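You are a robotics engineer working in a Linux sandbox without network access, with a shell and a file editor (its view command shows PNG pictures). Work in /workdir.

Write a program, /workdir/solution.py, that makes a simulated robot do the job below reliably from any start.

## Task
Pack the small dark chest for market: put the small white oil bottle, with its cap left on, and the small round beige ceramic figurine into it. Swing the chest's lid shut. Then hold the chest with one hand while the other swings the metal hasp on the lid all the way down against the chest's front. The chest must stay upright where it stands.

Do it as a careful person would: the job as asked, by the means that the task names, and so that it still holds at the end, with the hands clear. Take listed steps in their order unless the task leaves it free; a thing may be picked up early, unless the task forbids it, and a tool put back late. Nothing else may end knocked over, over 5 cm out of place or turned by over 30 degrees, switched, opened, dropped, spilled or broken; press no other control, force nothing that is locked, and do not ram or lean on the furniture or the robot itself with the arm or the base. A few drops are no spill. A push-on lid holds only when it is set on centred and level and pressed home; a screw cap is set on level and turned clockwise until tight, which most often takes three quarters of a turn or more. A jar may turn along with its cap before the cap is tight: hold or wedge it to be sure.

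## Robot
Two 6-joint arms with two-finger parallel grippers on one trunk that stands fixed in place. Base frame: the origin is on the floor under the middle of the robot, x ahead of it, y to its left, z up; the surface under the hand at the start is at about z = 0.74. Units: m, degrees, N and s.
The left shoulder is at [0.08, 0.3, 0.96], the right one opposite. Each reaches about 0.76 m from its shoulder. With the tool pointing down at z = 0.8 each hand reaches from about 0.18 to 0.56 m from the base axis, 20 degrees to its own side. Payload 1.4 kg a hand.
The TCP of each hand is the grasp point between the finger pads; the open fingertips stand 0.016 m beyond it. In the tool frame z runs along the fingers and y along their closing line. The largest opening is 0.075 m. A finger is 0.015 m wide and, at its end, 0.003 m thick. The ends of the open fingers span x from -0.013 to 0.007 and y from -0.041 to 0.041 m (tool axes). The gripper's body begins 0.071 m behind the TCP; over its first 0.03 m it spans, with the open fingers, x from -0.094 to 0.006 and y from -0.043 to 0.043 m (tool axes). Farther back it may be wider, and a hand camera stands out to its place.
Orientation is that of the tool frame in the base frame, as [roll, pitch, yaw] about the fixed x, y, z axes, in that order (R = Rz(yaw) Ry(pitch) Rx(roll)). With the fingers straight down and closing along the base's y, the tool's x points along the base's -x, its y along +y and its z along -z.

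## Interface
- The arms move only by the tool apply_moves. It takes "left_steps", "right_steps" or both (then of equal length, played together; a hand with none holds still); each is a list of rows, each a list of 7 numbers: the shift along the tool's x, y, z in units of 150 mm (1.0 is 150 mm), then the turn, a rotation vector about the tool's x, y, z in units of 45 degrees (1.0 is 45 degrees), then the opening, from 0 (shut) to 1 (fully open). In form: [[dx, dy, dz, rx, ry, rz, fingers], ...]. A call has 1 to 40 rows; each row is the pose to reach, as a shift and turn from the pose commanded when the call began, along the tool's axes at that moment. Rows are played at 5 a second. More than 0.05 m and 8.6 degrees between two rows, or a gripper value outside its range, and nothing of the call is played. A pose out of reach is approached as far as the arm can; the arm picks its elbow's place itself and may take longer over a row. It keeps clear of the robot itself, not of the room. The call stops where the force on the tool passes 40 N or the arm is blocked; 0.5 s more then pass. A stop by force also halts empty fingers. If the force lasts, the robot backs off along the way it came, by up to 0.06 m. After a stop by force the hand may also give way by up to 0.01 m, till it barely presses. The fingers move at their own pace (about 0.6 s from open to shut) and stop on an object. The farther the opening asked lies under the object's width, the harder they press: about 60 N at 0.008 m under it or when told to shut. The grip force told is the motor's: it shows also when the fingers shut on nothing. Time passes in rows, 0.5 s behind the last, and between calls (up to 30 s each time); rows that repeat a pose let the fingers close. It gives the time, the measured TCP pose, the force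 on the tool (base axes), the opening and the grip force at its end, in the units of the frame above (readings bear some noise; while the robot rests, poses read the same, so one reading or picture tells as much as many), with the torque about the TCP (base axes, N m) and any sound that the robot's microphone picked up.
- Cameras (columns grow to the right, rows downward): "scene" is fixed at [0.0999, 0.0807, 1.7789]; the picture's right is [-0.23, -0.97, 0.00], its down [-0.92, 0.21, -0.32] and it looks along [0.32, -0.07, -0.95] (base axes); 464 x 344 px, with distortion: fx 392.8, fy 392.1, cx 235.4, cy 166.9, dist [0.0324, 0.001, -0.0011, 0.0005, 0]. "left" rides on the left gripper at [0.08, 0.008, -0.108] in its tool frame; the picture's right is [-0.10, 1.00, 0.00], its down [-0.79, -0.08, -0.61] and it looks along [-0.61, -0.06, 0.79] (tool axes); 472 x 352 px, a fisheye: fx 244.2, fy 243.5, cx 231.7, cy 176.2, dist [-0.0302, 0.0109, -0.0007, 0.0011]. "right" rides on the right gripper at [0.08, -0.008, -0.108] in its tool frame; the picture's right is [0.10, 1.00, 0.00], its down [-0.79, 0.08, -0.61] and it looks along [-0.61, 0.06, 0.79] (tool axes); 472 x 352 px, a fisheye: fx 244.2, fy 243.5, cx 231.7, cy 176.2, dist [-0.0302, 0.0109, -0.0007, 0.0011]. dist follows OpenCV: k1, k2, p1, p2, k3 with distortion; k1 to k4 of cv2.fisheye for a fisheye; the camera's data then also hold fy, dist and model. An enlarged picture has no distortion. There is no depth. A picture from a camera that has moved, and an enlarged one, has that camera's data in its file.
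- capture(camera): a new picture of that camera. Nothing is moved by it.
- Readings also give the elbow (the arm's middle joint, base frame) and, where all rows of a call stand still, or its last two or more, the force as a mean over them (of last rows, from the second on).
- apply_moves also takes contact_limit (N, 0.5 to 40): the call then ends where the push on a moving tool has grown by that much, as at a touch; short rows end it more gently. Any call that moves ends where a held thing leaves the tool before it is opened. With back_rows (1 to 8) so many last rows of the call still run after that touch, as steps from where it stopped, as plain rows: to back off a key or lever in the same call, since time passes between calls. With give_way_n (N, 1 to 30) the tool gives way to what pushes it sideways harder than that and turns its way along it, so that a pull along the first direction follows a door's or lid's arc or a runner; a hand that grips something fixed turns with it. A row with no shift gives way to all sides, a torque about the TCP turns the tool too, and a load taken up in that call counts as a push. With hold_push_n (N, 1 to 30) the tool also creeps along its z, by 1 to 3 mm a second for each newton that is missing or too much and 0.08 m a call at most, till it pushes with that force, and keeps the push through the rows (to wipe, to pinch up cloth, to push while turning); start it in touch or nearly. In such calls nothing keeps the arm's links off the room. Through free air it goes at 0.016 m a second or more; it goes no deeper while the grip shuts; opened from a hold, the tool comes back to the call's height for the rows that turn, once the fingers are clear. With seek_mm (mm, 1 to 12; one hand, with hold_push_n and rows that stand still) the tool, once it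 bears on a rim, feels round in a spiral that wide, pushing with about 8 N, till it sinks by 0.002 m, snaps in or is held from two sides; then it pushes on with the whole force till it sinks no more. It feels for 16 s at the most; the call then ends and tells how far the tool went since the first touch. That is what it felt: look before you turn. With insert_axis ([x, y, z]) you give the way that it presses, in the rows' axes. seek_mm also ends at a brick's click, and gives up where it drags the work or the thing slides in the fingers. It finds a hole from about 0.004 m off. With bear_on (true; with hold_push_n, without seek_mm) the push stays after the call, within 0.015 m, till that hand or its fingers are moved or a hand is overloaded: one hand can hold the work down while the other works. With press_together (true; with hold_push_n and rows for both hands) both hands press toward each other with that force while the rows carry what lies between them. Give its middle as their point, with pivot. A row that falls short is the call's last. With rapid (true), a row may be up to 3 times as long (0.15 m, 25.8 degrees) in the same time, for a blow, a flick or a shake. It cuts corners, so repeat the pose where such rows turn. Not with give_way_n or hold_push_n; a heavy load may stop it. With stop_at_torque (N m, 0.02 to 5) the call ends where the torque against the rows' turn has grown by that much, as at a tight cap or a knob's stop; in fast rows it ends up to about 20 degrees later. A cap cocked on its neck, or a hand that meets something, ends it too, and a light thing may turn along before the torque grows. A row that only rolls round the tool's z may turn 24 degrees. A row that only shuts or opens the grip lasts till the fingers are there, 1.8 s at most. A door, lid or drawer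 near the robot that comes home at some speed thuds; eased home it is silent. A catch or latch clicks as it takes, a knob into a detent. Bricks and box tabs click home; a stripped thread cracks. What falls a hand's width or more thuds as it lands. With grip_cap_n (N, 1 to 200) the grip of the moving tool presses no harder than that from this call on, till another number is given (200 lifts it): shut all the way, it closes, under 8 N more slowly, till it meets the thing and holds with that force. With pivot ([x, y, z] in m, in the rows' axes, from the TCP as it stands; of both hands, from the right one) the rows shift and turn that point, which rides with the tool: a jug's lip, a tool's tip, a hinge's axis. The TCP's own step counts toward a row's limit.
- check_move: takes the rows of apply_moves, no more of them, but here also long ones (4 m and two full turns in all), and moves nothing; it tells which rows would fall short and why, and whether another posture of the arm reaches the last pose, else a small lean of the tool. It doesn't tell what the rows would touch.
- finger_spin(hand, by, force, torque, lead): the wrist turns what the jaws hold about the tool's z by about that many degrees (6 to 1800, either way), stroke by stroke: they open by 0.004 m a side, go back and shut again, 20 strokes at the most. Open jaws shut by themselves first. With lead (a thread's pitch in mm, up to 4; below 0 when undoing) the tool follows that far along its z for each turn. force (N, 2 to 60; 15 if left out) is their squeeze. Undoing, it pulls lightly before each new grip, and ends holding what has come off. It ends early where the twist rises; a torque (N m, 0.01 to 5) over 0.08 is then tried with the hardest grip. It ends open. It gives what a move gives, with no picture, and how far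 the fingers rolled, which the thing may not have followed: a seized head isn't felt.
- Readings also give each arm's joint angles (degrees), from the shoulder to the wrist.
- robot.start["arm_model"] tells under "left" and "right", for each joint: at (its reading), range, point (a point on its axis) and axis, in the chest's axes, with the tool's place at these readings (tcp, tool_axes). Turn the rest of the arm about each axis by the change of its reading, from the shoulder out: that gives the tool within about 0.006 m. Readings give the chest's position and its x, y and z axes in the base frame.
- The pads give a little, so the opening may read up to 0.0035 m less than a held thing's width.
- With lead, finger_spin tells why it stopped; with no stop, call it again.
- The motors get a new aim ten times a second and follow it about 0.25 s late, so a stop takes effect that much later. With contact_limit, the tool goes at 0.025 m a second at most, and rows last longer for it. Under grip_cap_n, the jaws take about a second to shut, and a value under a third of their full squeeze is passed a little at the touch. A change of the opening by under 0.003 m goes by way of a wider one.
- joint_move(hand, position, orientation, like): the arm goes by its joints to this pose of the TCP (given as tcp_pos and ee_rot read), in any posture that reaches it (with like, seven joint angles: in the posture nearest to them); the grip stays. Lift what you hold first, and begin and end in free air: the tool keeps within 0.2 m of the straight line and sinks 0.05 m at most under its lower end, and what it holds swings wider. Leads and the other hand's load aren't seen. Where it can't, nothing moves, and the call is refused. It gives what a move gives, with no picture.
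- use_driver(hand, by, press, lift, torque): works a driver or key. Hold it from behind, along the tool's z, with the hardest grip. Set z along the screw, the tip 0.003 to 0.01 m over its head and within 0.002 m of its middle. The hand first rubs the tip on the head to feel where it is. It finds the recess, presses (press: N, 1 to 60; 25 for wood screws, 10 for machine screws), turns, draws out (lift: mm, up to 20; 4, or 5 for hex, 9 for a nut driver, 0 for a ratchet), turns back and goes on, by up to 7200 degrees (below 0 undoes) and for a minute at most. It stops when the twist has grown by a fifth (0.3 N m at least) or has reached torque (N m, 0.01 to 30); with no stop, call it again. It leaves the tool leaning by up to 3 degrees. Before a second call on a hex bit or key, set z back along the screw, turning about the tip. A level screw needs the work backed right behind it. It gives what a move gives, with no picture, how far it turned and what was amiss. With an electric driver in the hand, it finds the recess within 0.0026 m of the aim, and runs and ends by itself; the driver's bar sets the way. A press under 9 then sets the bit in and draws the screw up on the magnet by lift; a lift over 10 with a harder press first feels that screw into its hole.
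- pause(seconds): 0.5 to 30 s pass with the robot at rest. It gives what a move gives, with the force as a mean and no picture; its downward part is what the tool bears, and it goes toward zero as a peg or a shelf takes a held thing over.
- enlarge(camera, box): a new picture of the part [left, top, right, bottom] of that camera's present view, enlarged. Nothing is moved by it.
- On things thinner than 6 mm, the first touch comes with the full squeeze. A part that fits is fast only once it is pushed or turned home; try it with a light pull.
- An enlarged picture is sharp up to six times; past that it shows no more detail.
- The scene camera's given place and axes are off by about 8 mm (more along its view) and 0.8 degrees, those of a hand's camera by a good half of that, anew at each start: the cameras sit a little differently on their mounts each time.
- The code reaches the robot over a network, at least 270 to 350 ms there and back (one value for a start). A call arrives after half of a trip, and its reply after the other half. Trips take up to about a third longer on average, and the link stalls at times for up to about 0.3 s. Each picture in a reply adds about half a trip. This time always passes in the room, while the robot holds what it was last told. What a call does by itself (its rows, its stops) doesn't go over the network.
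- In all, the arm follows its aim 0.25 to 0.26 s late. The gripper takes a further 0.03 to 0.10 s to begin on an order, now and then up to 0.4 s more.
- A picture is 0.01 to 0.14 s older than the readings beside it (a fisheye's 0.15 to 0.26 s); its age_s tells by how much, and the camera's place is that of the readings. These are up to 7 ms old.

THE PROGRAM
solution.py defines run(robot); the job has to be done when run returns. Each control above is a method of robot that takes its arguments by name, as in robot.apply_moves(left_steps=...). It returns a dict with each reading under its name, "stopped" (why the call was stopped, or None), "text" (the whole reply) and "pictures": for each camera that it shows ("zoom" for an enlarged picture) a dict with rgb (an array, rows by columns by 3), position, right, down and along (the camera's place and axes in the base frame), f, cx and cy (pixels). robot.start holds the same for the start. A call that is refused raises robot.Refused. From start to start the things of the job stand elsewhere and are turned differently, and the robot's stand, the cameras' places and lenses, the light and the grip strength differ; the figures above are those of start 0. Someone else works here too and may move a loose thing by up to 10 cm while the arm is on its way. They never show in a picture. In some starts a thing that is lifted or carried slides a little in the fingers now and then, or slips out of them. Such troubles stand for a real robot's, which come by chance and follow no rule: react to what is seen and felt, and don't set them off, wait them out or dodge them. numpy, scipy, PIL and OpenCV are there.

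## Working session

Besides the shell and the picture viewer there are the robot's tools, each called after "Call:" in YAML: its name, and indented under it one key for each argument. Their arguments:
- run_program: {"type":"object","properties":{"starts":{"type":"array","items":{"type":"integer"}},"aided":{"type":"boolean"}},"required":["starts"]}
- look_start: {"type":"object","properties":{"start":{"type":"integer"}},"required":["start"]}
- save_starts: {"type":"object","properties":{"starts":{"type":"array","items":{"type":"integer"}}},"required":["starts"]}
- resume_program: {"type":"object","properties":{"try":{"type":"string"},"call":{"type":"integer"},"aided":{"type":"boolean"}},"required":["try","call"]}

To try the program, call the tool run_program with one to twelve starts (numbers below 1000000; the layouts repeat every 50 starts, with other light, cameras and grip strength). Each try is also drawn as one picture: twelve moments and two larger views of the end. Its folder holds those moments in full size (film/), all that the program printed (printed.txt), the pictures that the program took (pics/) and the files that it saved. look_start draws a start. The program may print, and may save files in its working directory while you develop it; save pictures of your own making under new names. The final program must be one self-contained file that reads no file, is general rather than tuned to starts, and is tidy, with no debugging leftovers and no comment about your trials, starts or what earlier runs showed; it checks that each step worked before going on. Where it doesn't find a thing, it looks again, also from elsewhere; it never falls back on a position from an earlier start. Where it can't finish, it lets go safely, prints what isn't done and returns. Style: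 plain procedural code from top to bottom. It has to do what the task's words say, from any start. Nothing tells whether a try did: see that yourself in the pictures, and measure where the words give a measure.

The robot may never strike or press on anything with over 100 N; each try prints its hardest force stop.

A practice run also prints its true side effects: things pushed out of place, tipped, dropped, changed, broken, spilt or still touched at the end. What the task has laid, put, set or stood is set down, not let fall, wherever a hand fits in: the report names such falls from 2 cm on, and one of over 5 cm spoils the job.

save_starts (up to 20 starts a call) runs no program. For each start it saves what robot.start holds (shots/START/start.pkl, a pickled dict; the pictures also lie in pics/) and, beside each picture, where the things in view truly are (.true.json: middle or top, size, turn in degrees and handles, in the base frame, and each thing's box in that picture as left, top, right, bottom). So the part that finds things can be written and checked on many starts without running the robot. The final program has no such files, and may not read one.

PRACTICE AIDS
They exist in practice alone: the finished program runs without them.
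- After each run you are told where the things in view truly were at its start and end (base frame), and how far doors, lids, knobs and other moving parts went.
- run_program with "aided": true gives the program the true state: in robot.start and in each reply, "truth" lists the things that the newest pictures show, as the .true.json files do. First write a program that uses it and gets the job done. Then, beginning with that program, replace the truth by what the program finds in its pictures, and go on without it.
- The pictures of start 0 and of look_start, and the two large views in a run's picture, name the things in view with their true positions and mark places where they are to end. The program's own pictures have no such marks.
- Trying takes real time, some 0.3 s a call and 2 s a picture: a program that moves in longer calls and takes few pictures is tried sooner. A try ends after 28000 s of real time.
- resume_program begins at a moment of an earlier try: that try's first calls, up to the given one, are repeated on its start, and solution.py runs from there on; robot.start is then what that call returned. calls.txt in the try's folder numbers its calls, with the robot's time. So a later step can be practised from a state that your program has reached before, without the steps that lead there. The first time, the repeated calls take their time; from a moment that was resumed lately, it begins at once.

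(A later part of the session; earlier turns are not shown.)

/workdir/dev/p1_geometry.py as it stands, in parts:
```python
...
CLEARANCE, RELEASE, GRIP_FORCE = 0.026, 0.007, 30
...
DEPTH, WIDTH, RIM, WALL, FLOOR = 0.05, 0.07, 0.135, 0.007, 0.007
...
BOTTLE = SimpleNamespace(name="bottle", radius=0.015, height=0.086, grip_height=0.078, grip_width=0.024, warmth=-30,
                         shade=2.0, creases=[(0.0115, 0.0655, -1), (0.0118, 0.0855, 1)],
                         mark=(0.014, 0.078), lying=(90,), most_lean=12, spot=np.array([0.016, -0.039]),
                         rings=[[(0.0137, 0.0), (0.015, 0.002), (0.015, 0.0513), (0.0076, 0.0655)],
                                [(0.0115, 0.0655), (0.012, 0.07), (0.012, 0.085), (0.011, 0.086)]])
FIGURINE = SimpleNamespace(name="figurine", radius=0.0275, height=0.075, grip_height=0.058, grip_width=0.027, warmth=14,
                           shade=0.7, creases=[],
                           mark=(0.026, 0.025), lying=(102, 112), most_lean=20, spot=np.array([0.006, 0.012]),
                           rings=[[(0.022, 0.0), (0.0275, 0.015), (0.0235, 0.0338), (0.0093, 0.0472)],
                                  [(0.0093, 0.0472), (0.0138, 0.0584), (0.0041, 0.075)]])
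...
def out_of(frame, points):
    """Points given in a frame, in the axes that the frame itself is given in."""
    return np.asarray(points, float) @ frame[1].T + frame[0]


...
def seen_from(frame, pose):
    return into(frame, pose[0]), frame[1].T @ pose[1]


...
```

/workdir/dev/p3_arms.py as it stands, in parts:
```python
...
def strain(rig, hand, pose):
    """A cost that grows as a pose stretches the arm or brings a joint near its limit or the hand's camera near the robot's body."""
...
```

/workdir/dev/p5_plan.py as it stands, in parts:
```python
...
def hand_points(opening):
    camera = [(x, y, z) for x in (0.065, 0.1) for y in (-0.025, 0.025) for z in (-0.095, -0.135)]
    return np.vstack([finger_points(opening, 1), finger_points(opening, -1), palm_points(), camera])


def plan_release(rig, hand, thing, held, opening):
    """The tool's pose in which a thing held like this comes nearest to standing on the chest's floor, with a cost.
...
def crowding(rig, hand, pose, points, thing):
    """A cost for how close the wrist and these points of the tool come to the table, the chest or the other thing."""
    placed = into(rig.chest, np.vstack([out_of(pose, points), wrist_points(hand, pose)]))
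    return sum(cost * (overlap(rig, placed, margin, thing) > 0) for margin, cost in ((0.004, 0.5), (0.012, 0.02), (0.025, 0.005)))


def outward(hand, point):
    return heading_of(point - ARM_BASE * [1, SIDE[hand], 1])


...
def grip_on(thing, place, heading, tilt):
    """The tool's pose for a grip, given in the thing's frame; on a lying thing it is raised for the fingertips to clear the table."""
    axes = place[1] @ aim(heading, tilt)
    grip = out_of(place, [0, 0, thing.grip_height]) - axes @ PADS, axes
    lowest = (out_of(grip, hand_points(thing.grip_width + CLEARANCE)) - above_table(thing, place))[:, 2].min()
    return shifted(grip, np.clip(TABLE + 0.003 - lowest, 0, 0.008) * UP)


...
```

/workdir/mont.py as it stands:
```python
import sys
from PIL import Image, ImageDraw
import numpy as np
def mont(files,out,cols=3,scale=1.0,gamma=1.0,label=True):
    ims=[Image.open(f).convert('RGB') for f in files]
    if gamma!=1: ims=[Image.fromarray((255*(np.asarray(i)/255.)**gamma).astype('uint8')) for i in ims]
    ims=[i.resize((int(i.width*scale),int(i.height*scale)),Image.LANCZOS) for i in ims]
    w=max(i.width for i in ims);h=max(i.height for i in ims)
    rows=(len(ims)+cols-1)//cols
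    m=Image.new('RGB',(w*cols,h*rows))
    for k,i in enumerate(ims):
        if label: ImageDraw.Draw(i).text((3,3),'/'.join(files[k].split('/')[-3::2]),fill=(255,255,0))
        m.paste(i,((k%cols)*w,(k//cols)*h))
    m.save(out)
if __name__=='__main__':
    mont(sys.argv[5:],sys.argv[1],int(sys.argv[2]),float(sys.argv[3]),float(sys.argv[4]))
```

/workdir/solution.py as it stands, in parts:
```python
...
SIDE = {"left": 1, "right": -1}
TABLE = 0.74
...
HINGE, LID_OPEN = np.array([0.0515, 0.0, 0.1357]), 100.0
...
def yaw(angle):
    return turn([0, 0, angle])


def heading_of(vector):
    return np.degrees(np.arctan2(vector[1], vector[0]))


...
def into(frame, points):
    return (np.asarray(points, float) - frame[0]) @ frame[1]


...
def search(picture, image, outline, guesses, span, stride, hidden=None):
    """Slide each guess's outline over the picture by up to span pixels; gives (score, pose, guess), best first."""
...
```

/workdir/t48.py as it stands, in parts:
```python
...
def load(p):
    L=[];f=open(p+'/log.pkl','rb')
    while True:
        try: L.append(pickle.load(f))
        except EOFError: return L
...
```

Call:
run_program:
  starts: [175,256,189,125,303,317]
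  aided: false

```text
start 175: the program ran to its end; ended at 363 s after 138 calls; force stops 0; side effects: none; picture: runs/052_start175/film.png
truly, at the start (base frame, m): cream hen figurine middle [0.482, 0.36, 0.777], turned -51.0 degrees; small dark chest middle [0.468, 0.204, 0.807], turned -94.0 degrees; small oil bottle middle [0.432, 0.025, 0.781], turned -90.0 degrees; chest lid middle [0.552, 0.199, 0.922], turned to 100.0 degrees (shut 0.0, open 100.0); chest hasp middle [0.574, 0.198, 1.0], turned to 120.0 degrees (shut 0.0, open 120.0); wire bow middle [0.648, 0.35, 0.75], turned -90.0 degrees; lid middle [0.432, 0.025, 0.818], turned -90.0 degrees; marker pen middle [0.63, -0.075, 0.749], turned -82.0 degrees; kitchen scale middle [0.44, -0.685, 0.749], turned -90.0 degrees; top wax paper sheet middle [0.714, -0.543, 0.741]; middle wax paper sheet middle [0.713, -0.545, 0.741]; bottom wax paper sheet middle [0.712, -0.547, 0.74]
truly, at the end (base frame, m): small dark chest middle [0.466, 0.204, 0.807], turned -94.0 degrees; chest lid middle [0.472, 0.204, 0.896], turned to -0.0 degrees (shut 0.0, open 100.0); chest hasp middle [0.417, 0.208, 0.854], turned to -0.0 degrees (shut 0.0, open 120.0); front end fondant slice middle [0.41, 0.785, 0.784], turned -90.0 degrees; kitchen scale middle [0.44, -0.685, 0.749], turned -90.0 degrees; second fondant slice middle [0.45, 0.785, 0.784], turned -90.0 degrees; third fondant slice middle [0.49, 0.785, 0.784], turned -90.0 degrees; green plastic board middle [0.49, 0.785, 0.746], turned -90.0 degrees; rear end fondant slice middle [0.53, 0.785, 0.784], turned -90.0 degrees
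truly, parts that move: chest lid turns from 0 (shut) to 100 (open) degrees: 100 at the start, -0 to 100 on the way, -0 at the end; chest hasp turns from 0 (shut) to 120 (open) degrees: 120 at the start, -0 to 120 on the way, -0 at the end; kitchen scale tare button slides from 0 (shut) to 2 (open) mm: -0 at the start, -0 to -0 on the way, -0 at the end; taped carton front flap turns from 0 (shut) to 150 (open) degrees: -0 at the start, -0 to -0 on the way, -0 at the end; taped carton right flap turns from 0 (shut) to 150 (open) degrees: -0 at the start, -0 to -0 on the way, -0 at the end; taped carton left flap turns from 0 (shut) to 150 (open) degrees: -0 at the start, -0 to -0 on the way, -0 at the end
Done.

start 256: the program ran to its end; ended at 351 s after 109 calls; force stops 0; side effects: none; picture: runs/052_start256/film.png
truly, at the start (base frame, m): cream hen figurine middle [0.628, 0.117, 0.777], turned -89.0 degrees; small dark chest middle [0.431, 0.038, 0.807], turned -132.0 degrees; small oil bottle middle [0.384, -0.086, 0.781], turned -135.0 degrees; chest lid middle [0.493, -0.019, 0.922], turned to 100.0 degrees (shut 0.0, open 100.0); chest hasp middle [0.509, -0.034, 1.0], turned to 120.0 degrees (shut 0.0, open 120.0); marker pen middle [0.453, -0.296, 0.749], turned -127.0 degrees; lid middle [0.384, -0.086, 0.818], turned -135.0 degrees; opened carton front flap middle [0.569, -0.545, 0.985], turned to -0.0 degrees (shut 0.0, open 150.0); opened carton left flap middle [0.636, -0.521, 0.989], turned to -0.0 degrees (shut 0.0, open 150.0); opened fondant carton middle [0.643, -0.612, 0.863], turned -132.0 degrees; blue liner sheet middle [0.643, -0.612, 0.973]; top wax paper sheet middle [0.227, -0.641, 0.741]; middle wax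 paper sheet middle [0.225, -0.642, 0.741]; bottom wax paper sheet middle [0.223, -0.643, 0.74]; opened carton right flap middle [0.6, -0.66, 0.989], turned to -0.0 degrees (shut 0.0, open 150.0)
truly, at the end (base frame, m): cream hen figurine middle [0.597, 0.035, 0.777], turned -99.0 degrees; small dark chest middle [0.431, 0.038, 0.807], turned -132.0 degrees; small oil bottle middle [0.415, 0.009, 0.788], turned -119.0 degrees; chest lid middle [0.494, -0.019, 0.922], turned to 100.0 degrees (shut 0.0, open 100.0); chest hasp middle [0.51, -0.034, 1.0], turned to 120.0 degrees (shut 0.0, open 120.0); top wax paper sheet middle [0.227, -0.641, 0.741]; middle wax paper sheet middle [0.225, -0.642, 0.741]; bottom wax paper sheet middle [0.223, -0.643, 0.74]; yellow-ended wooden block middle [0.21, -0.807, 0.797], turned -180.0 degrees; opened carton front flap middle [0.569, -0.545, 0.985], turned to -0.0 degrees (shut 0.0, open 150.0); kitchen scale middle [-0.067, -0.548, 0.749], turned -135.0 degrees; plain wooden block middle [0.202, -0.82, 0.759], turned 178.0 degrees; marker pen middle [0.453, -0.296, 0.749], turned -127.0 degrees; opened carton right flap middle [0.6, -0.66, 0.989], turned to -0.0 degrees (shut 0.0, open 150.0); opened carton left flap middle [0.636, -0.521, 0.989], turned to -0.0 degrees (shut 0.0, open 150.0); blue liner sheet middle [0.643, -0.612, 0.973]
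truly, parts that move: chest lid turns from 0 (shut) to 100 (open) degrees: 100 at the start, 100 to 100 on the way, 100 at the end; chest hasp turns from 0 (shut) to 120 (open) degrees: 120 at the start, 120 to 120 on the way, 120 at the end; opened carton front flap turns from 0 (shut) to 150 (open) degrees: -0 at the start, -0 to -0 on the way, -0 at the end; opened carton left flap turns from 0 (shut) to 150 (open) degrees: -0 at the start, -0 to -0 on the way, -0 at the end; opened carton right flap turns from 0 (shut) to 150 (open) degrees: -0 at the start, -0 to -0 on the way, -0 at the end
packing the figurine: the figurine is no longer where it was seen
packing the figurine: no hand can get at the figurine
packing the figurine: no hand can get at the figurine
packing the figurine: no hand can get at the figurine
packing the figurine: no hand can get at the figurine
packing the figurine: no hand can get at the figurine
packing the figurine: no hand can get at the figurine
packing the figurine: no hand can get at the figurine
packing the figurine: no hand can get at the figurine
packing the figurine: no hand can get at the figurine
Not done: packing the figurine, shutting the lid, swinging the hasp down

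start 189: the program ran to its end; ended at 334 s after 131 calls; force stops 0; side effects: none; picture: runs/052_start189/film.png
truly, at the start (base frame, m): cream hen figurine middle [0.448, 0.245, 0.777], turned 124.0 degrees; small dark chest middle [0.528, 0.05, 0.807], turned -90.0 degrees; small oil bottle middle [0.494, -0.12, 0.781], turned -90.0 degrees; chest lid middle [0.612, 0.05, 0.922], turned to 100.0 degrees (shut 0.0, open 100.0); chest hasp middle [0.634, 0.05, 1.0], turned to 120.0 degrees (shut 0.0, open 120.0); lid middle [0.494, -0.12, 0.818], turned -90.0 degrees; wire bow middle [0.648, 0.35, 0.75], turned -90.0 degrees; marker pen middle [0.692, -0.22, 0.749], turned -82.0 degrees; kitchen scale middle [0.44, -0.685, 0.749], turned -90.0 degrees; top wax paper sheet middle [0.714, -0.543, 0.741]; middle wax paper sheet middle [0.713, -0.545, 0.741]; bottom wax paper sheet middle [0.712, -0.547, 0.74]
truly, at the end (base frame, m): small dark chest middle [0.526, 0.05, 0.807], turned -91.0 degrees; chest lid middle [0.532, 0.05, 0.896], turned to -0.0 degrees (shut 0.0, open 100.0); chest hasp middle [0.476, 0.051, 0.854], turned to -0.0 degrees (shut 0.0, open 120.0); kitchen scale tare button middle [0.364, -0.74, 0.759], slid to -0.0 (shut 0.0, open 0.002); kitchen scale middle [0.44, -0.685, 0.749], turned -90.0 degrees; green plastic board middle [0.49, 0.785, 0.746], turned -90.0 degrees
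truly, parts that move: chest lid turns from 0 (shut) to 100 (open) degrees: 100 at the start, -0 to 100 on the way, -0 at the end; chest hasp turns from 0 (shut) to 120 (open) degrees: 120 at the start, -0 to 120 on the way, -0 at the end; opened carton front flap turns from 0 (shut) to 150 (open) degrees: -0 at the start, -0 to -0 on the way, -0 at the end; opened carton left flap turns from 0 (shut) to 150 (open) degrees: -0 at the start, -0 to -0 on the way, -0 at the end; kitchen scale tare button slides from 0 (shut) to 2 (open) mm: -0 at the start, -0 to -0 on the way, -0 at the end; opened carton right flap turns from 0 (shut) to 150 (open) degrees: -0 at the start, -0 to -0 on the way, -0 at the end; opened carton torn flap turns from 0 (shut) to 150 (open) degrees: -0 at the start, -0 to -0 on the way, -0 at the end
Done.

start 125: the program ran to its end; ended at 461 s after 172 calls; force stops 0; side effects: none; picture: runs/052_start125/film.png
truly, at the start (base frame, m): cream hen figurine middle [0.482, 0.36, 0.777], turned -51.0 degrees; small dark chest middle [0.468, 0.204, 0.807], turned -94.0 degrees; small oil bottle middle [0.432, 0.025, 0.781], turned -90.0 degrees; chest lid middle [0.552, 0.199, 0.922], turned to 100.0 degrees (shut 0.0, open 100.0); chest hasp middle [0.574, 0.198, 1.0], turned to 120.0 degrees (shut 0.0, open 120.0); wire bow middle [0.648, 0.35, 0.75], turned -90.0 degrees; lid middle [0.432, 0.025, 0.818], turned -90.0 degrees; marker pen middle [0.63, -0.075, 0.749], turned -82.0 degrees; kitchen scale middle [0.44, -0.685, 0.749], turned -90.0 degrees; top wax paper sheet middle [0.714, -0.543, 0.741]; middle wax paper sheet middle [0.713, -0.545, 0.741]; bottom wax paper sheet middle [0.712, -0.547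, 0.74]
truly, at the end (base frame, m): small dark chest middle [0.466, 0.204, 0.807], turned -93.0 degrees; chest lid middle [0.472, 0.203, 0.896], turned to -0.0 degrees (shut 0.0, open 100.0); chest hasp middle [0.417, 0.207, 0.854], turned to -0.0 degrees (shut 0.0, open 120.0); kitchen scale tare button middle [0.364, -0.74, 0.759], slid to -0.0 (shut 0.0, open 0.002); kitchen scale middle [0.44, -0.685, 0.749], turned -90.0 degrees
truly, parts that move: chest lid turns from 0 (shut) to 100 (open) degrees: 100 at the start, -0 to 100 on the way, -0 at the end; chest hasp turns from 0 (shut) to 120 (open) degrees: 120 at the start, -0 to 120 on the way, -0 at the end; kitchen scale tare button slides from 0 (shut) to 2 (open) mm: -0 at the start, -0 to -0 on the way, -0 at the end; taped carton front flap turns from 0 (shut) to 150 (open) degrees: -0 at the start, -0 to -0 on the way, -0 at the end; taped carton right flap turns from 0 (shut) to 150 (open) degrees: -0 at the start, -0 to -0 on the way, -0 at the end; taped carton left flap turns from 0 (shut) to 150 (open) degrees: -0 at the start, -0 to -0 on the way, -0 at the end
packing the figurine: the figurine is no longer where it was seen
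Done.

start 303: the program ran to its end; ended at 470 s after 174 calls; force stops 0; side effects: none; picture: runs/052_start303/film.png
truly, at the start (base frame, m): cream hen figurine middle [0.383, 0.208, 0.777], turned 141.0 degrees; small dark chest middle [0.415, 0.007, 0.807], turned -97.0 degrees; small oil bottle middle [0.362, -0.12, 0.781], turned -90.0 degrees; chest lid middle [0.499, -0.004, 0.922], turned to 100.0 degrees (shut 0.0, open 100.0); chest hasp middle [0.52, -0.006, 1.0], turned to 120.0 degrees (shut 0.0, open 120.0); lid middle [0.362, -0.12, 0.818], turned -90.0 degrees; marker pen middle [0.56, -0.22, 0.749], turned -82.0 degrees; wire bow middle [0.648, 0.35, 0.75], turned -90.0 degrees; kitchen scale middle [0.44, -0.685, 0.749], turned -90.0 degrees; top wax paper sheet middle [0.714, -0.543, 0.741]; middle wax paper sheet middle [0.713, -0.545, 0.741]; bottom wax paper sheet middle [0.712, -0.547, 0.74]
truly, at the end (base frame, m): small dark chest middle [0.415, 0.006, 0.807], turned -97.0 degrees; chest lid middle [0.42, 0.006, 0.896], turned to -0.0 degrees (shut 0.0, open 100.0); chest hasp middle [0.365, 0.012, 0.854], turned to -0.0 degrees (shut 0.0, open 120.0); kitchen scale middle [0.44, -0.685, 0.749], turned -90.0 degrees; green plastic board middle [0.49, 0.785, 0.746], turned -90.0 degrees
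truly, parts that move: chest lid turns from 0 (shut) to 100 (open) degrees: 100 at the start, -0 to 100 on the way, -0 at the end; chest hasp turns from 0 (shut) to 120 (open) degrees: 120 at the start, -0 to 120 on the way, -0 at the end; opened carton front flap turns from 0 (shut) to 150 (open) degrees: -0 at the start, -0 to -0 on the way, -0 at the end; opened carton left flap turns from 0 (shut) to 150 (open) degrees: -0 at the start, -0 to -0 on the way, -0 at the end
Done.

start 317: the program ran to its end; ended at 378 s after 151 calls; force stops 0; side effects: none; picture: runs/052_start317/film.png
truly, at the start (base frame, m): cream hen figurine middle [0.513, 0.224, 0.777], turned 96.0 degrees; small dark chest middle [0.51, 0.026, 0.807], turned -98.0 degrees; small oil bottle middle [0.529, -0.12, 0.781], turned -90.0 degrees; chest lid middle [0.594, 0.014, 0.922], turned to 100.0 degrees (shut 0.0, open 100.0); chest hasp middle [0.615, 0.011, 1.0], turned to 120.0 degrees (shut 0.0, open 120.0); lid middle [0.529, -0.12, 0.818], turned -90.0 degrees; wire bow middle [0.648, 0.35, 0.75], turned -90.0 degrees; marker pen middle [0.727, -0.22, 0.749], turned -82.0 degrees; kitchen scale middle [0.44, -0.685, 0.749], turned -90.0 degrees; top wax paper sheet middle [0.714, -0.543, 0.741]; middle wax paper sheet middle [0.713, -0.545, 0.741]; bottom wax paper sheet middle [0.712, -0.547, 0.74]
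truly, at the end (base frame, m): small dark chest middle [0.506, 0.024, 0.807], turned -98.0 degrees; chest lid middle [0.512, 0.023, 0.896], turned to -0.0 degrees (shut 0.0, open 100.0); chest hasp middle [0.457, 0.031, 0.854], turned to -0.0 degrees (shut 0.0, open 120.0); kitchen scale middle [0.44, -0.685, 0.749], turned -90.0 degrees
truly, parts that move: chest lid turns from 0 (shut) to 100 (open) degrees: 100 at the start, -0 to 100 on the way, -0 at the end; chest hasp turns from 0 (shut) to 120 (open) degrees: 120 at the start, -0 to 120 on the way, -0 at the end; opened carton front flap turns from 0 (shut) to 150 (open) degrees: -0 at the start, -0 to -0 on the way, -0 at the end; opened carton left flap turns from 0 (shut) to 150 (open) degrees: -0 at the start, -0 to -0 on the way, -0 at the end; opened carton right flap turns from 0 (shut) to 150 (open) degrees: -0 at the start, -0 to -0 on the way, -0 at the end
packing the figurine: the figurine is no longer where it was seen
Done.
```

View /workdir/runs/052_start256/film.png

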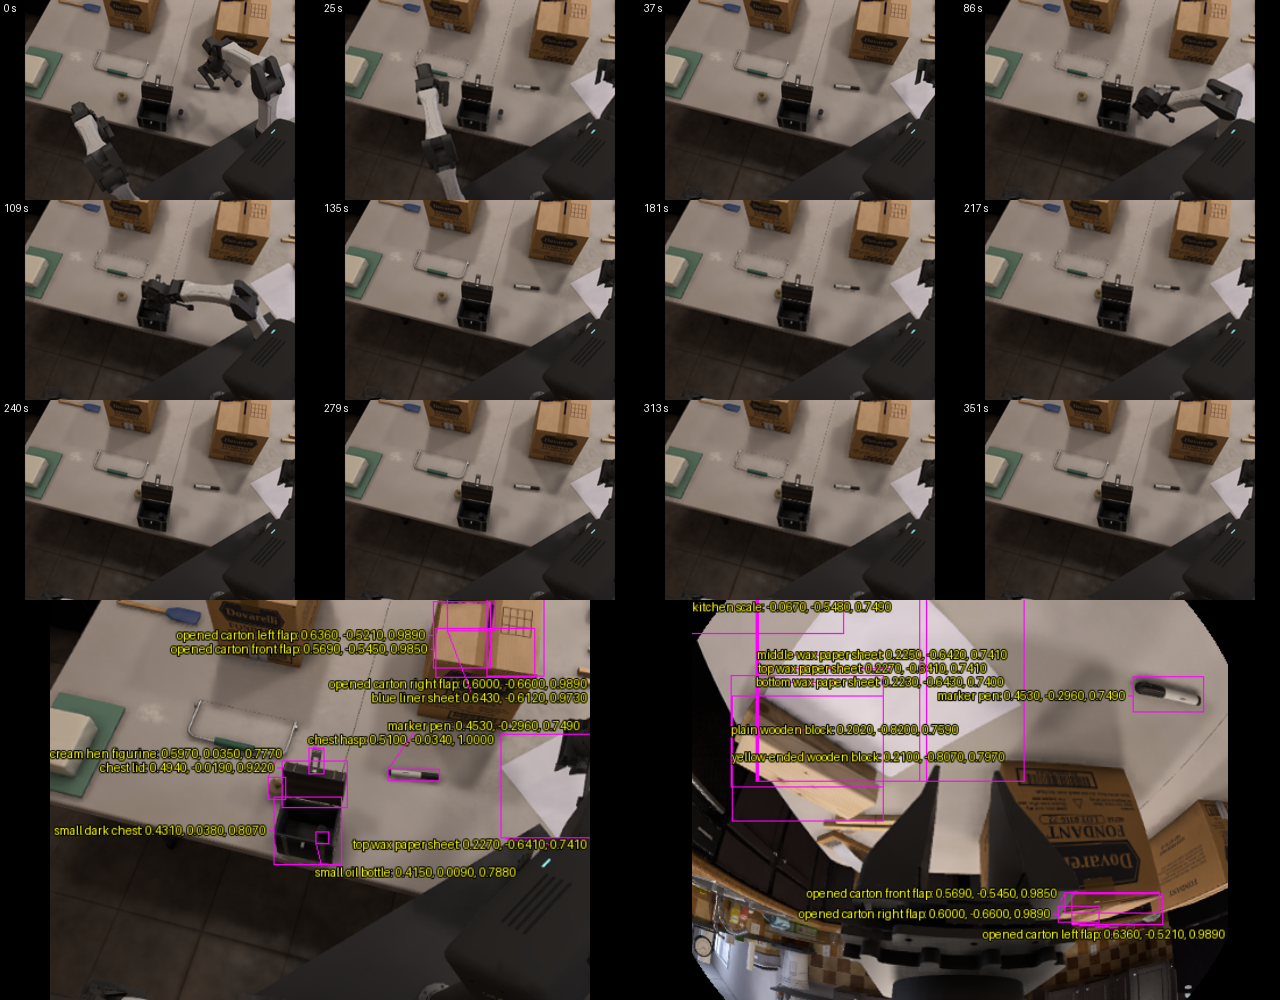

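```bash
cd /workdir; cat runs/052_start256/calls.txt | cut -c1-160 | sed -n 40,112p; ls runs/052_start256 runs/052_start256/pics | head -80; ls dev; wc -l dev/*; cat build.py
```

```text
40 109.3 s capture
41 112.3 s apply_moves
42 112.7 s capture
43 115.6 s apply_moves
44 116.1 s capture
45 118.8 s apply_moves
46 121.1 s apply_moves
47 124.2 s apply_moves
48 131.2 s apply_moves
49 131.6 s enlarge
50 133.0 s enlarge
51 134.0 s enlarge
52 135.3 s capture
53 136.1 s enlarge
54 160.0 s apply_moves
55 160.3 s capture
56 161.4 s enlarge
57 171.4 s apply_moves
58 172.7 s apply_moves
59 173.1 s enlarge
60 179.9 s apply_moves
61 181.0 s joint_move
62 182.1 s joint_move
63 182.5 s enlarge
64 183.7 s capture
65 184.5 s enlarge
66 200.0 s joint_move
67 201.1 s joint_move
68 201.5 s enlarge
69 202.7 s capture
70 203.3 s enlarge
71 216.4 s joint_move
72 217.6 s joint_move
73 218.0 s enlarge
74 219.8 s capture
75 220.5 s enlarge
76 237.5 s joint_move
77 238.6 s joint_move
78 239.0 s enlarge
79 240.4 s capture
80 241.2 s enlarge
81 257.4 s joint_move
82 258.6 s joint_move
83 259.0 s enlarge
84 260.7 s capture
85 261.5 s enlarge
86 276.0 s joint_move
87 277.1 s joint_move
88 277.6 s enlarge
89 278.8 s capture
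90 279.5 s enlarge
91 293.5 s joint_move
92 294.6 s joint_move
93 295.0 s enlarge
94 296.3 s capture
95 297.0 s enlarge
96 311.3 s joint_move
97 312.3 s joint_move
98 312.7 s enlarge
99 314.6 s capture
100 315.3 s enlarge
101 328.7 s joint_move
102 329.9 s joint_move
103 330.3 s enlarge
104 331.9 s capture
105 332.5 s enlarge
106 347.5 s joint_move
107 348.6 s joint_move
108 349.7 s joint_move
109 350.8 s joint_move
runs/052_start256:
calls.txt
film
film.png
pics
printed.txt
solution.py

runs/052_start256/pics:
000_left.json
000_left.png
000_right.json
000_right.png
000_scene.json
000_scene.png
002_scene.json
002_scene.png
003_zoom.json
003_zoom.png
007_left.json
007_left.png
009_left.json
009_left.png
012_left.json
012_left.png
015_scene.json
015_scene.png
016_zoom.json
016_zoom.png
017_zoom.json
017_zoom.png
018_scene.json
018_scene.png
019_zoom.json
019_zoom.png
020_zoom.json
020_zoom.png
021_scene.json
021_scene.png
022_zoom.json
022_zoom.png
023_zoom.json
023_zoom.png
026_right.json
026_right.png
027_zoom.json
027_zoom.png
030_zoom.json
030_zoom.png
032_zoom.json
032_zoom.png
037_zoom.json
037_zoom.png
040_right.json
040_right.png
043_right.json
043_right.png
044_zoom.json
044_zoom.png
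047_right.json
047_right.png
050_right.json
050_right.png
052_right.json
052_right.png
055_right.json
055_right.png
062_zoom.json
062_zoom.png
063_zoom.json
063_zoom.png
064_zoom.json
064_zoom.png
065_scene.json
065_scene.png
066_zoom.json
066_zoom.png
069_left.json
069_left.png
070_zoom.json
base.py
inject.py
old_p1.py
old_p2.py
p1_geometry.py
p2_vision.py
p3_arms.py
p4_look.py
p5_plan.py
p6_job.py
tail.py
x1.py
x2.py
x3.py
x4.py
x5.py
x6.py
    80 dev/base.py
    15 dev/inject.py
    98 dev/old_p1.py
   186 dev/old_p2.py
   166 dev/p1_geometry.py
   285 dev/p2_vision.py
   186 dev/p3_arms.py
   296 dev/p4_look.py
   191 dev/p5_plan.py
   279 dev/p6_job.py
    66 dev/tail.py
    36 dev/x1.py
    21 dev/x2.py
    23 dev/x3.py
    30 dev/x4.py
    29 dev/x5.py
    30 dev/x6.py
  2017 total
import glob,sys
src=''.join(open(f).read() for f in sorted(glob.glob('/workdir/dev/p[0-9]_*.py')))
if sys.argv[1:]==['final']: src=''.join(l for l in src.splitlines(True) if not l.rstrip().endswith('# DEV'))
else: src+=open('/workdir/dev/tail.py').read()
compile(src,'solution.py','exec'); open('/workdir/solution.py','w').write(src); print(len(src.splitlines()),'lines')
```

```bash
cd /workdir; cat dev/p5_plan.py | sed -n 1,125p | grep -n "DEV" ; cat dev/tail.py; ls shots | wc -l; ls shots | head -60 | tr '\n' ' '; cat tab.py | head -30; ls -t t*.py | head -5; grep -l plan_grip t*.py g*.py
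```

```text
import pickle, time
DEV = SimpleNamespace(n=0, shown=0, log=[], state=None, t=0.0)
def fmt(a):
    if isinstance(a, (tuple, list)): return '(' + ' '.join(fmt(x) for x in a) + ')'
    if isinstance(a, np.ndarray): return '[' + ' '.join(('%.1f' if abs(a).max() > 2 else '%.3f') % x for x in a.ravel()) + ']'
    if isinstance(a, (float, np.floating)): return '%.3g' % a
    return str(a)
HALT = None
class Halt(Exception): pass
def halt(name):
    if name == HALT: raise Halt
def note(*a):
    open('notes.txt', 'a').write('%d t%.0f ' % (DEV.n, DEV.t) + ' '.join(fmt(x) for x in a) + '\n')
def show(pic, outline, pose, hidden):
    im = (255 * (pic['rgb'] / 255.) ** .65).astype('uint8')
    if hidden is not None: im[hidden, 0] = np.minimum(255, im[hidden, 0].astype(int) + 30)
    if pose is not None:
        for p in draw_outline(pic, outline, pose, hidden)[1]: cv2.circle(im, tuple(np.round(p * 8).astype(int)), 7, (0, 255, 0), -1, cv2.LINE_AA, 3)
    cv2.putText(im, str(DEV.n), (4, 20), 0, .7, (255, 255, 0), 2)
    cv2.imwrite('v%03d.jpg' % DEV.n, im[..., ::-1])
_sight_thing = sight_thing
def sight_thing(rig, *a, **k):
    pickle.dump((DEV.n + 1, a, k), open('sights.pkl', 'ab'))
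    return _sight_thing(rig, *a, **k)
class watched:
    def __init__(s, robot):
        s.rb = robot; s.start = robot.start; s.Refused = robot.Refused; s.rig = None; s.T = {}; s.last = {}
        s.keep('start', {}, robot.start)
    def keep(s, name, k, r):
        state = None if s.rig is None else {a: b for a, b in vars(s.rig).items() if a not in ('robot', 'reading')}
        pickle.dump((DEV.n, name, k, dict(r, pictures={}) if name == 'apply_moves' else r, state), open('log.pkl', 'ab'))
        DEV.t = r.get('time', DEV.t)
        for l in r.get('text', '').split('\n'):
            if 'heard' in l or 'out of reach' in l: note('SOUND', l[:250])
        if r.get('stopped'): note('STOP', r['stopped'])
        s.T.update({t['name']: t for t in r.get('truth', [])})
        if 'small dark chest' in s.T:
            c = s.T['small dark chest']; R = yaw(c['yaw'] + 90); C = (np.array([*c['centre'][:2], TABLE]) + R @ [0.006, 0, 0], R)
            now = {'chest': '%s yaw %s tilt %s' % (fmt(C[0] * 1000), c['yaw'] + 90, c['tilt'])}
            for n, key in (('small oil bottle', 'bottle'), ('cream hen figurine', 'fig')):
                if n in s.T: now[key] = '%s tilt %s' % (fmt(into(C, s.T[n]['centre']) * 1000), s.T[n]['tilt'])
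            for n in ('chest lid', 'chest hasp'):
                if n in s.T: now[n[6:]] = str(s.T[n]['now'])
            new = {a: b for a, b in now.items() if s.last.get(a) != b}; s.last = now
            if new: note('      TRUTH', *[a + ' ' + b for a, b in new.items()])
    def __getattr__(s, name):
        def call(**k):
            r = getattr(s.rb, name)(**k); DEV.n += 1; s.keep(name, k, r)
            return r
        return call
def finish(rig, first, retry=True):
    steps = [("packing the bottle", pack, (BOTTLE,)), ("packing the figurine", pack, (FIGURINE,)), ("shutting the lid", shut_lid, ()), ("swinging the hasp down", swing_hasp, ())]
    for name, step, arguments in steps[first:]:
        note('=====', name)
        for attempt in range(ATTEMPTS):
            try:
                if attempt or retry: retry = False; back_off(rig)
                step(rig, *arguments)
                break
            except (Setback, rig.robot.Refused) as setback:
                print(f"{name}: {setback}"); note('!!!!!', name, str(setback))
        else:
            give_up(rig); print('Not done'); return
    print('Done.')
160
0 1 10 1025 1075 11 1125 115 1175 12 1225 125 1275 13 1325 134 1375 14 1425 1475 15 1525 156 1575 16 1625 165 1675 17 1725 175 1775 18 1825 184 186 1875 19 1925 1975 2 20 2025 206 2075 21 2125 215 2175 22 2225 225 2275 23 2325 234 236 2375 24 2425 import json,pickle,glob,numpy as np
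for s in range(40):
    d=pickle.load(open(f'shots/{s}/start.pkl','rb'))
    T={}
    for c in ['scene','left','right']:
        for t in json.load(open(f'shots/{s}/pics/000_{c}.true.json'))['things']: T.setdefault(t['name'],t)
    g=lambda n:T.get(n,{})
    c=g('small dark chest');b=g('small oil bottle');f=[t for n,t in T.items() if 'figurine' in n][0]
    print(s,'C',c['centre'],c['size'],c['yaw'],'B',b['centre'],b['size'],'F',f['name'],f['centre'],f['size'],f['yaw'],'lid',g('chest lid').get('now'),g('chest hasp').get('now'),'L',d['left_tcp_pos'],'R',d['right_tcp_pos'],d['pictures']['scene']['position'])
    print('     ',[(n,t['centre'][:2]) for n,t in T.items() if n not in('small dark chest','small oil bottle','chest lid','chest hasp','lid') and 'figurine' not in n])
t53.py
t52.py
t51.py
t50.py
t49.py
t13.py
t21.py
```

```bash
cd /workdir; python3 mont.py m.png 3 1.0 0.8 runs/052_start256/pics/069_left.png runs/052_start256/pics/070_zoom.png runs/052_start256/pics/07[1-9]_zoom.png; ls runs/052_start256/pics | sed -n 75,110p | tr '\n' ' '; grep -h "truly" -r runs/*/printed.txt | head -2 | cut -c1-200
```

```text
079_zoom.json 079_zoom.png 080_scene.json 080_scene.png 081_zoom.json 081_zoom.png 085_zoom.json 085_zoom.png 086_scene.json 086_scene.png 087_zoom.json 087_zoom.png 091_zoom.json 091_zoom.png 092_scene.json 092_scene.png 093_zoom.json 093_zoom.png 097_zoom.json 097_zoom.png 098_scene.json 098_scene.png 099_zoom.json 099_zoom.png 103_zoom.json 103_zoom.png 104_scene.json 104_scene.png 105_zoom.json 105_zoom.png 109_zoom.json 109_zoom.png 110_scene.json 110_scene.png 111_zoom.json 111_zoom.png 
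```

```bash
cd /workdir; cat > t54.py <<'E'
import json,sys,time,numpy as np
from solution import *
def layout(s):
    T={}
    for c in ['scene','left','right']:
        for t in json.load(open(f'shots/{s}/pics/000_{c}.true.json'))['things']: T.setdefault(t['name'],t)
    c=T['small dark chest'];R=yaw(c['yaw']+90)
    C=(np.array([*c['centre'][:2],TABLE])+R@[0.006,0,0],R)
    return C,np.array([*T['small oil bottle']['centre'][:2],TABLE]),np.array([*T['cream hen figurine']['centre'][:2],TABLE])
def mkrig(C):
    return SimpleNamespace(chest=C,lid=LID_OPEN,seen={},first_seen={},lifted=set(),load=None,misses=dict.fromkeys(SIDE,0),drift={h:(np.zeros(3),np.eye(3)) for h in SIDE})
if __name__=='__main__':
    for s in range(40):
        C,B,F=layout(s)
        print(s,np.round(C[0][:2],3),round(heading_of(C[1][:,0])),'B',np.round(into(C,B)[:2],3),'F',np.round(into(C,F)[:2],3))
E
python3 t54.py
cat > t55.py <<'E'
import glob,re,json
# moves by someone else seen in the dev runs
import pickle
for d in sorted(glob.glob('runs/0[2-5]*')):
    try: L=open(d+'/notes.txt').read().split('\n')
    except: continue
    for i,l in enumerate(L):
        if 'no longer' in l:
            prev=[x for x in L[:i] if 'TRUTH' in x and ('fig ' in x)]
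            nxt=[x for x in L[i:] if 'TRUTH' in x and ('fig ' in x)]
            g=lambda x:re.search(r'fig (\[.*?\])',x)[1]
            if prev: print(d,l[:60],g(prev[0]),g(prev[-1]))
E
python3 t55.py | head -40
```

```text
0 [0.431 0.096] -7 B [ 0.026 -0.201] F [-0.079  0.161]
1 [0.429 0.13 ] -2 B [ 0.059 -0.18 ] F [0.06  0.204]
2 [ 0.411 -0.05 ] 0 B [-0.04 -0.17] F [0.055 0.188]
3 [0.421 0.006] -7 B [-0.043 -0.133] F [-0.062  0.196]
4 [ 0.433 -0.033] -6 B [-0.033 -0.175] F [-0.119  0.228]
5 [ 0.495 -0.016] -7 B [-0.023 -0.158] F [0.01  0.123]
6 [0.435 0.034] -42 B [ 0.042 -0.124] F [0.088 0.191]
7 [ 0.448 -0.05 ] 0 B [-0.04 -0.17] F [0.    0.216]
8 [0.41  0.136] -7 B [-0.009 -0.158] F [-0.069  0.252]
9 [0.479 0.005] -11 B [ 0.008 -0.126] F [-0.067  0.225]
10 [0.511 0.046] 12 B [-0.055 -0.12 ] F [-0.084  0.169]
11 [0.438 0.05 ] 0 B [-0.04 -0.17] F [0.051 0.203]
12 [ 0.522 -0.09 ] 0 B [-0.04 -0.17] F [-0.023  0.278]
13 [0.555 0.05 ] 0 B [-0.04 -0.17] F [-0.182  0.206]
14 [ 0.421 -0.081] 6 B [-0.052 -0.124] F [-0.036  0.188]
15 [0.422 0.159] 0 B [-0.04 -0.17] F [-0.045  0.252]
16 [ 0.484 -0.034] 11 B [-0.061 -0.127] F [-0.103  0.143]
17 [0.516 0.025] -8 B [ 0.033 -0.142] F [-0.031  0.196]
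18 [0.542 0.024] -7 B [ 0.005 -0.195] F [-0.145  0.196]
19 [ 0.449 -0.069] 4 B [-0.028 -0.15 ] F [-0.087  0.141]
20 [0.525 0.158] 0 B [-0.043 -0.212] F [-0.114  0.199]
21 [ 0.441 -0.004] -6 B [-0.023 -0.22 ] F [-0.064  0.184]
22 [ 0.472 -0.083] 0 B [-0.04 -0.17] F [-0.11   0.121]
23 [ 0.448 -0.05 ] 0 B [-0.04 -0.17] F [0.051 0.223]
24 [ 0.497 -0.028] 3 B [ 0.002 -0.143] F [-0.006  0.276]
25 [0.474 0.204] -4 B [-0.029 -0.181] F [-0.003  0.157]
26 [0.41  0.102] 0 B [ 0.022 -0.223] F [0.067 0.231]
27 [0.437 0.023] 4 B [-0.019 -0.204] F [0.002 0.193]
28 [0.422 0.035] 0 B [-0.04 -0.17] F [-0.088  0.225]
29 [0.472 0.184] 0 B [-0.04 -0.17] F [0.026 0.255]
30 [ 0.523 -0.042] 6 B [-0.064 -0.214] F [-0.111  0.153]
31 [0.578 0.05 ] 0 B [-0.04 -0.17] F [-0.139  0.113]
32 [0.536 0.057] 7 B [-0.072 -0.142] F [-0.021  0.22 ]
33 [0.613 0.05 ] 0 B [-0.04 -0.17] F [-0.09   0.223]
34 [0.472 0.064] 0 B [-0.04 -0.17] F [0.027 0.217]
35 [0.584 0.   ] 0 B [-0.04 -0.17] F [-0.085  0.175]
36 [0.386 0.134] 10 B [-0.04  -0.203] F [0.109 0.139]
37 [0.578 0.   ] 0 B [-0.04 -0.17] F [-0.065  0.267]
38 [0.474 0.093] 2 B [ 0.002 -0.177] F [-0.026  0.169]
39 [0.534 0.05 ] 0 B [-0.04 -0.17] F [-0.086  0.195]
runs/021_start14 54 t167 !!!!! packing the figurine the figurine is no longer [-36.5 188.2 37.0] [-65.8 282.8 37.0]
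runs/021_start17 51 t159 !!!!! packing the figurine the figurine is no longer [-30.6 196.5 37.0] [-72.3 183.9 37.0]
runs/022_start0 52 t142 !!!!! packing the figurine the figurine is no longer [-79.2 161.3 37.0] [-30.8 119.9 37.0]
runs/022_start17 52 t134 !!!!! packing the figurine the figurine is no longer [-30.6 196.5 37.0] [-78.1 259.1 37.0]
runs/022_start36 80 t209 !!!!! packing the figurine the figurine is no longer [108.9 139.2 37.0] [92.9 221.2 37.0]
runs/022_start8 53 t146 !!!!! packing the figurine the figurine is no longer [-69.2 252.2 37.0] [-62.7 158.3 37.0]
runs/029_start28 50 t117 !!!!! packing the figurine the figurine is no longer [-88.0 225.0 37.0] [-87.0 225.0 37.0]
runs/029_start28 57 t148 !!!!! packing the figurine the figurine is no longer [-88.0 225.0 37.0] [-87.0 225.0 37.0]
runs/029_start28 64 t178 !!!!! packing the figurine the figurine is no longer [-88.0 225.0 37.0] [-87.0 225.0 37.0]
runs/029_start28 71 t209 !!!!! packing the figurine the figurine is no longer [-88.0 225.0 37.0] [-87.0 225.0 37.0]
runs/029_start28 78 t239 !!!!! packing the figurine the figurine is no longer [-88.0 225.0 37.0] [-87.0 225.0 37.0]
runs/029_start28 85 t269 !!!!! packing the figurine the figurine is no longer [-88.0 225.0 37.0] [-87.0 225.0 37.0]
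runs/029_start28 92 t300 !!!!! packing the figurine the figurine is no longer [-88.0 225.0 37.0] [-87.0 225.0 37.0]
runs/029_start28 99 t330 !!!!! packing the figurine the figurine is no longer [-88.0 225.0 37.0] [-87.0 225.0 37.0]
runs/029_start28 106 t361 !!!!! packing the figurine the figurine is no longe [-88.0 225.0 37.0] [-87.0 225.0 37.0]
runs/029_start28 113 t391 !!!!! packing the figurine the figurine is no longe [-88.0 225.0 37.0] [-87.0 225.0 37.0]
runs/036_start27 56 t128 !!!!! packing the figurine the figurine is no longer [2.5 192.9 37.0] [102.0 201.4 37.0]
runs/036_start31 62 t125 !!!!! packing the figurine the figurine is no longer [-139.0 113.0 37.0] [-114.0 38.0 37.0]
runs/036_start38 56 t124 !!!!! packing the figurine the figurine is no longer [-26.1 168.8 37.0] [54.9 138.0 37.0]
runs/036_start39 57 t120 !!!!! packing the figurine the figurine is no longer [-86.0 195.0 37.0] [-142.0 253.0 37.0]
runs/036_start39 98 t212 !!!!! packing the figurine the figurine is no longer [-86.0 195.0 37.0] [-49.0 288.0 20.0]
runs/036_start39 121 t262 !!!!! packing the figurine the figurine is no longe [-86.0 195.0 37.0] [-49.0 288.0 20.0]
runs/036_start39 144 t312 !!!!! packing the figurine the figurine is no longe [-86.0 195.0 37.0] [-49.0 288.0 20.0]
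runs/036_start39 168 t363 !!!!! packing the figurine the figurine is no longe [-86.0 195.0 37.0] [-49.0 288.0 20.0]
runs/036_start39 192 t413 !!!!! packing the figurine the figurine is no longe [-86.0 195.0 37.0] [-49.0 288.0 20.0]
runs/036_start39 231 t508 !!!!! packing the figurine the figurine is no longe [-86.0 195.0 37.0] [-49.0 288.0 20.0]
runs/036_start39 255 t558 !!!!! packing the figurine the figurine is no longe [-86.0 195.0 37.0] [-49.0 288.0 20.0]
runs/036_start39 279 t609 !!!!! packing the figurine the figurine is no longe [-86.0 195.0 37.0] [-49.0 288.0 20.0]
runs/036_start6 62 t142 !!!!! packing the figurine the figurine is no longer [87.5 190.5 37.0] [44.9 254.4 37.0]
runs/037_start39 56 t117 !!!!! packing the figurine the figurine is no longer [-86.0 195.0 37.0] [-13.0 171.0 37.0]
runs/039_start34 54 t124 !!!!! packing the figurine the figurine is no longer [27.0 217.0 37.0] [56.0 288.0 37.0]
runs/041_start75 167 t394 !!!!! packing the figurine the figurine is no longe [-2.9 156.6 37.0] [-29.9 154.7 37.0]
runs/042_start108 54 t135 !!!!! packing the figurine the figurine is no longer [-69.2 252.2 37.0] [-65.9 196.8 37.0]
runs/042_start110 52 t118 !!!!! packing the figurine the figurine is no longer [-83.6 168.8 37.0] [-0.3 176.1 37.0]
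runs/049_start125 61 t125 !!!!! packing the bottle the bottle is no longer whe [-2.9 156.6 37.0] [-1.9 156.7 37.0]
runs/049_start2025 95 t243 !!!!! packing the figurine the figurine is no longer [-2.9 156.6 37.0] [-57.8 167.5 37.0]
runs/050_start156 82 t205 !!!!! packing the figurine the figurine is no longer [87.5 190.5 37.0] [105.7 138.3 37.0]
```

```bash
cd /workdir; cat > t56.py <<'E'
from t54 import *
import pickle
rng=np.random.default_rng(0)
tot=0;bad=[]
for s in range(40):
    C,B,F=layout(s)
    for thing,P in ((FIGURINE,F),(BOTTLE,B)):
        rig=mkrig(C)
        if thing is FIGURINE: rig.seen['bottle']=BOTTLE,(out_of(C,[*BOTTLE.spot,FLOOR]),np.eye(3))
        else: rig.seen['figurine']=FIGURINE,(F,np.eye(3))
        points=hand_points(thing.grip_width+CLEARANCE)
        place=(P,np.eye(3))
        later={(h,t):plan_release(rig,h,thing,seen_from(grip_on(thing,place,0,t),place),thing.grip_width)[0] for h in SIDE for t in range(25,56,5)}
        nb=n=0
        for k in range(40):
            d=yaw(rng.uniform(0,360))[:,0]*rng.uniform(0.04,0.1); Q=P+d; q=into(C,Q)
            if np.linalg.norm(np.maximum(abs(q[:2])-[DEPTH,WIDTH],0))<thing.radius+0.005: continue
            n+=1; place=(Q,np.eye(3)); ok=False; best=9
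            for (h,t),l in sorted(later.items(),key=lambda x:x[1]):
                if l>0.5: continue
                for sw in (0,15,-15,30,-30,45,-45,60,-60,75,-75):
                    g=grip_on(thing,place,outward(h,Q)+sw,t)
                    c=l+strain(rig,h,g)
                    if c<0.5: c+=crowding(rig,h,g,points,thing)
                    if c<0.5: ok=True;break
                if ok:break
            if not ok: nb+=1; bad.append((s,thing.name,Q,q))
        tot+=n
        if nb: print(s,thing.name,nb,'of',n,[tuple(np.round(b[3][:2]*1000).astype(int).tolist()) for b in bad[-nb:]],flush=True)
print(len(bad),tot); pickle.dump(bad,open('bad.pkl','wb'))
E
time python3 t56.py
```

```text
5 figurine 3 of 25 [(86, 85), (87, 71), (89, 76)]
6 figurine 4 of 40 [(116, 98), (101, 95), (115, 107), (70, 101)]
6 bottle 3 of 25 [(70, -81), (77, -83), (75, -55)]
9 bottle 1 of 28 [(86, -66)]
17 bottle 1 of 39 [(86, -61)]
Still running in the background as job /tmp/bash_jobs.1000/5f3023c574b4 (pid 7815).
```

```bash
cat /tmp/bash_jobs.1000/5f3023c574b4/stdout /tmp/bash_jobs.1000/5f3023c574b4/stderr; cd /workdir; cat > t57.py <<'E'
from t54 import *
import pickle
bad=pickle.load(open('bad.pkl','rb'))
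C,B,F=layout(6); Q=np.array([0.597,0.035,TABLE]); bad.insert(0,(6,'figurine',Q,into(C,Q)))
for s,name,Q,q in bad:
    C,B,F=layout(s); rig=mkrig(C); thing=FIGURINE if name=='figurine' else BOTTLE
    points=hand_points(thing.grip_width+CLEARANCE); place=(Q,np.eye(3)); out=[]
    for h in SIDE:
        for t in range(0,96,5):
            for sw in range(-100,101,5):
                g=grip_on(thing,place,outward(h,Q)+sw,t); c=strain(rig,h,g)
                if c<0.5:
                    c2=crowding(rig,h,g,points,thing)
                    if c+c2<0.5: out.append((round(c+c2,3),h,t,sw))
    out.sort()
    print(s,name,np.round(q[:2]*1000),len(out),out[:3],'tilts',sorted({o[2] for o in out}),flush=True)
E
time python3 t57.py
```

```text
5 figurine 3 of 25 [(86, 85), (87, 71), (89, 76)]
6 figurine 4 of 40 [(116, 98), (101, 95), (115, 107), (70, 101)]
6 bottle 3 of 25 [(70, -81), (77, -83), (75, -55)]
9 bottle 1 of 28 [(86, -66)]
17 bottle 1 of 39 [(86, -61)]
36 figurine 5 of 39 [(143, 72), (121, 82), (86, 79), (121, 58), (136, 61)]
17 3034

real	12m49.367s
user	12m0.335s
sys	0m48.715s
6 figurine [119. 109.] 10 [(np.float64(0.025), 'left', 70, -45), (np.float64(0.026), 'left', 65, -55), (np.float64(0.026), 'left', 65, -50)] tilts [60, 65, 70]
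5 figurine [86. 85.] 0 [] tilts []
5 figurine [87. 71.] 0 [] tilts []
5 figurine [89. 76.] 0 [] tilts []
6 figurine [116.  98.] 0 [] tilts []
6 figurine [101.  95.] 0 [] tilts []
6 figurine [115. 107.] 8 [(np.float64(0.026), 'left', 65, -55), (np.float64(0.026), 'left', 70, -55), (np.float64(0.026), 'left', 70, -50)] tilts [60, 65, 70]
6 figurine [ 70. 101.] 4 [(np.float64(0.031), 'left', 60, -70), (np.float64(0.031), 'left', 65, -70), (np.float64(0.033), 'left', 55, -70)] tilts [55, 60, 65, 70]
6 bottle [ 70. -81.] 0 [] tilts []
6 bottle [ 77. -83.] 0 [] tilts []
6 bottle [ 75. -55.] 0 [] tilts []
9 bottle [ 86. -66.] 0 [] tilts []
17 bottle [ 86. -61.] 0 [] tilts []
36 figurine [143.  72.] 0 [] tilts []
36 figurine [121.  82.] 8 [(np.float64(0.031), 'left', 55, -80), (np.float64(0.037), 'left', 60, -80), (np.float64(0.047), 'left', 55, -85)] tilts [50, 55, 60, 65, 70]
36 figurine [86. 79.] 0 [] tilts []
36 figurine [121.  58.] 0 [] tilts []
36 figurine [136.  61.] 0 [] tilts []
real	1m13.134s
user	1m12.442s
sys	0m0.104s
```

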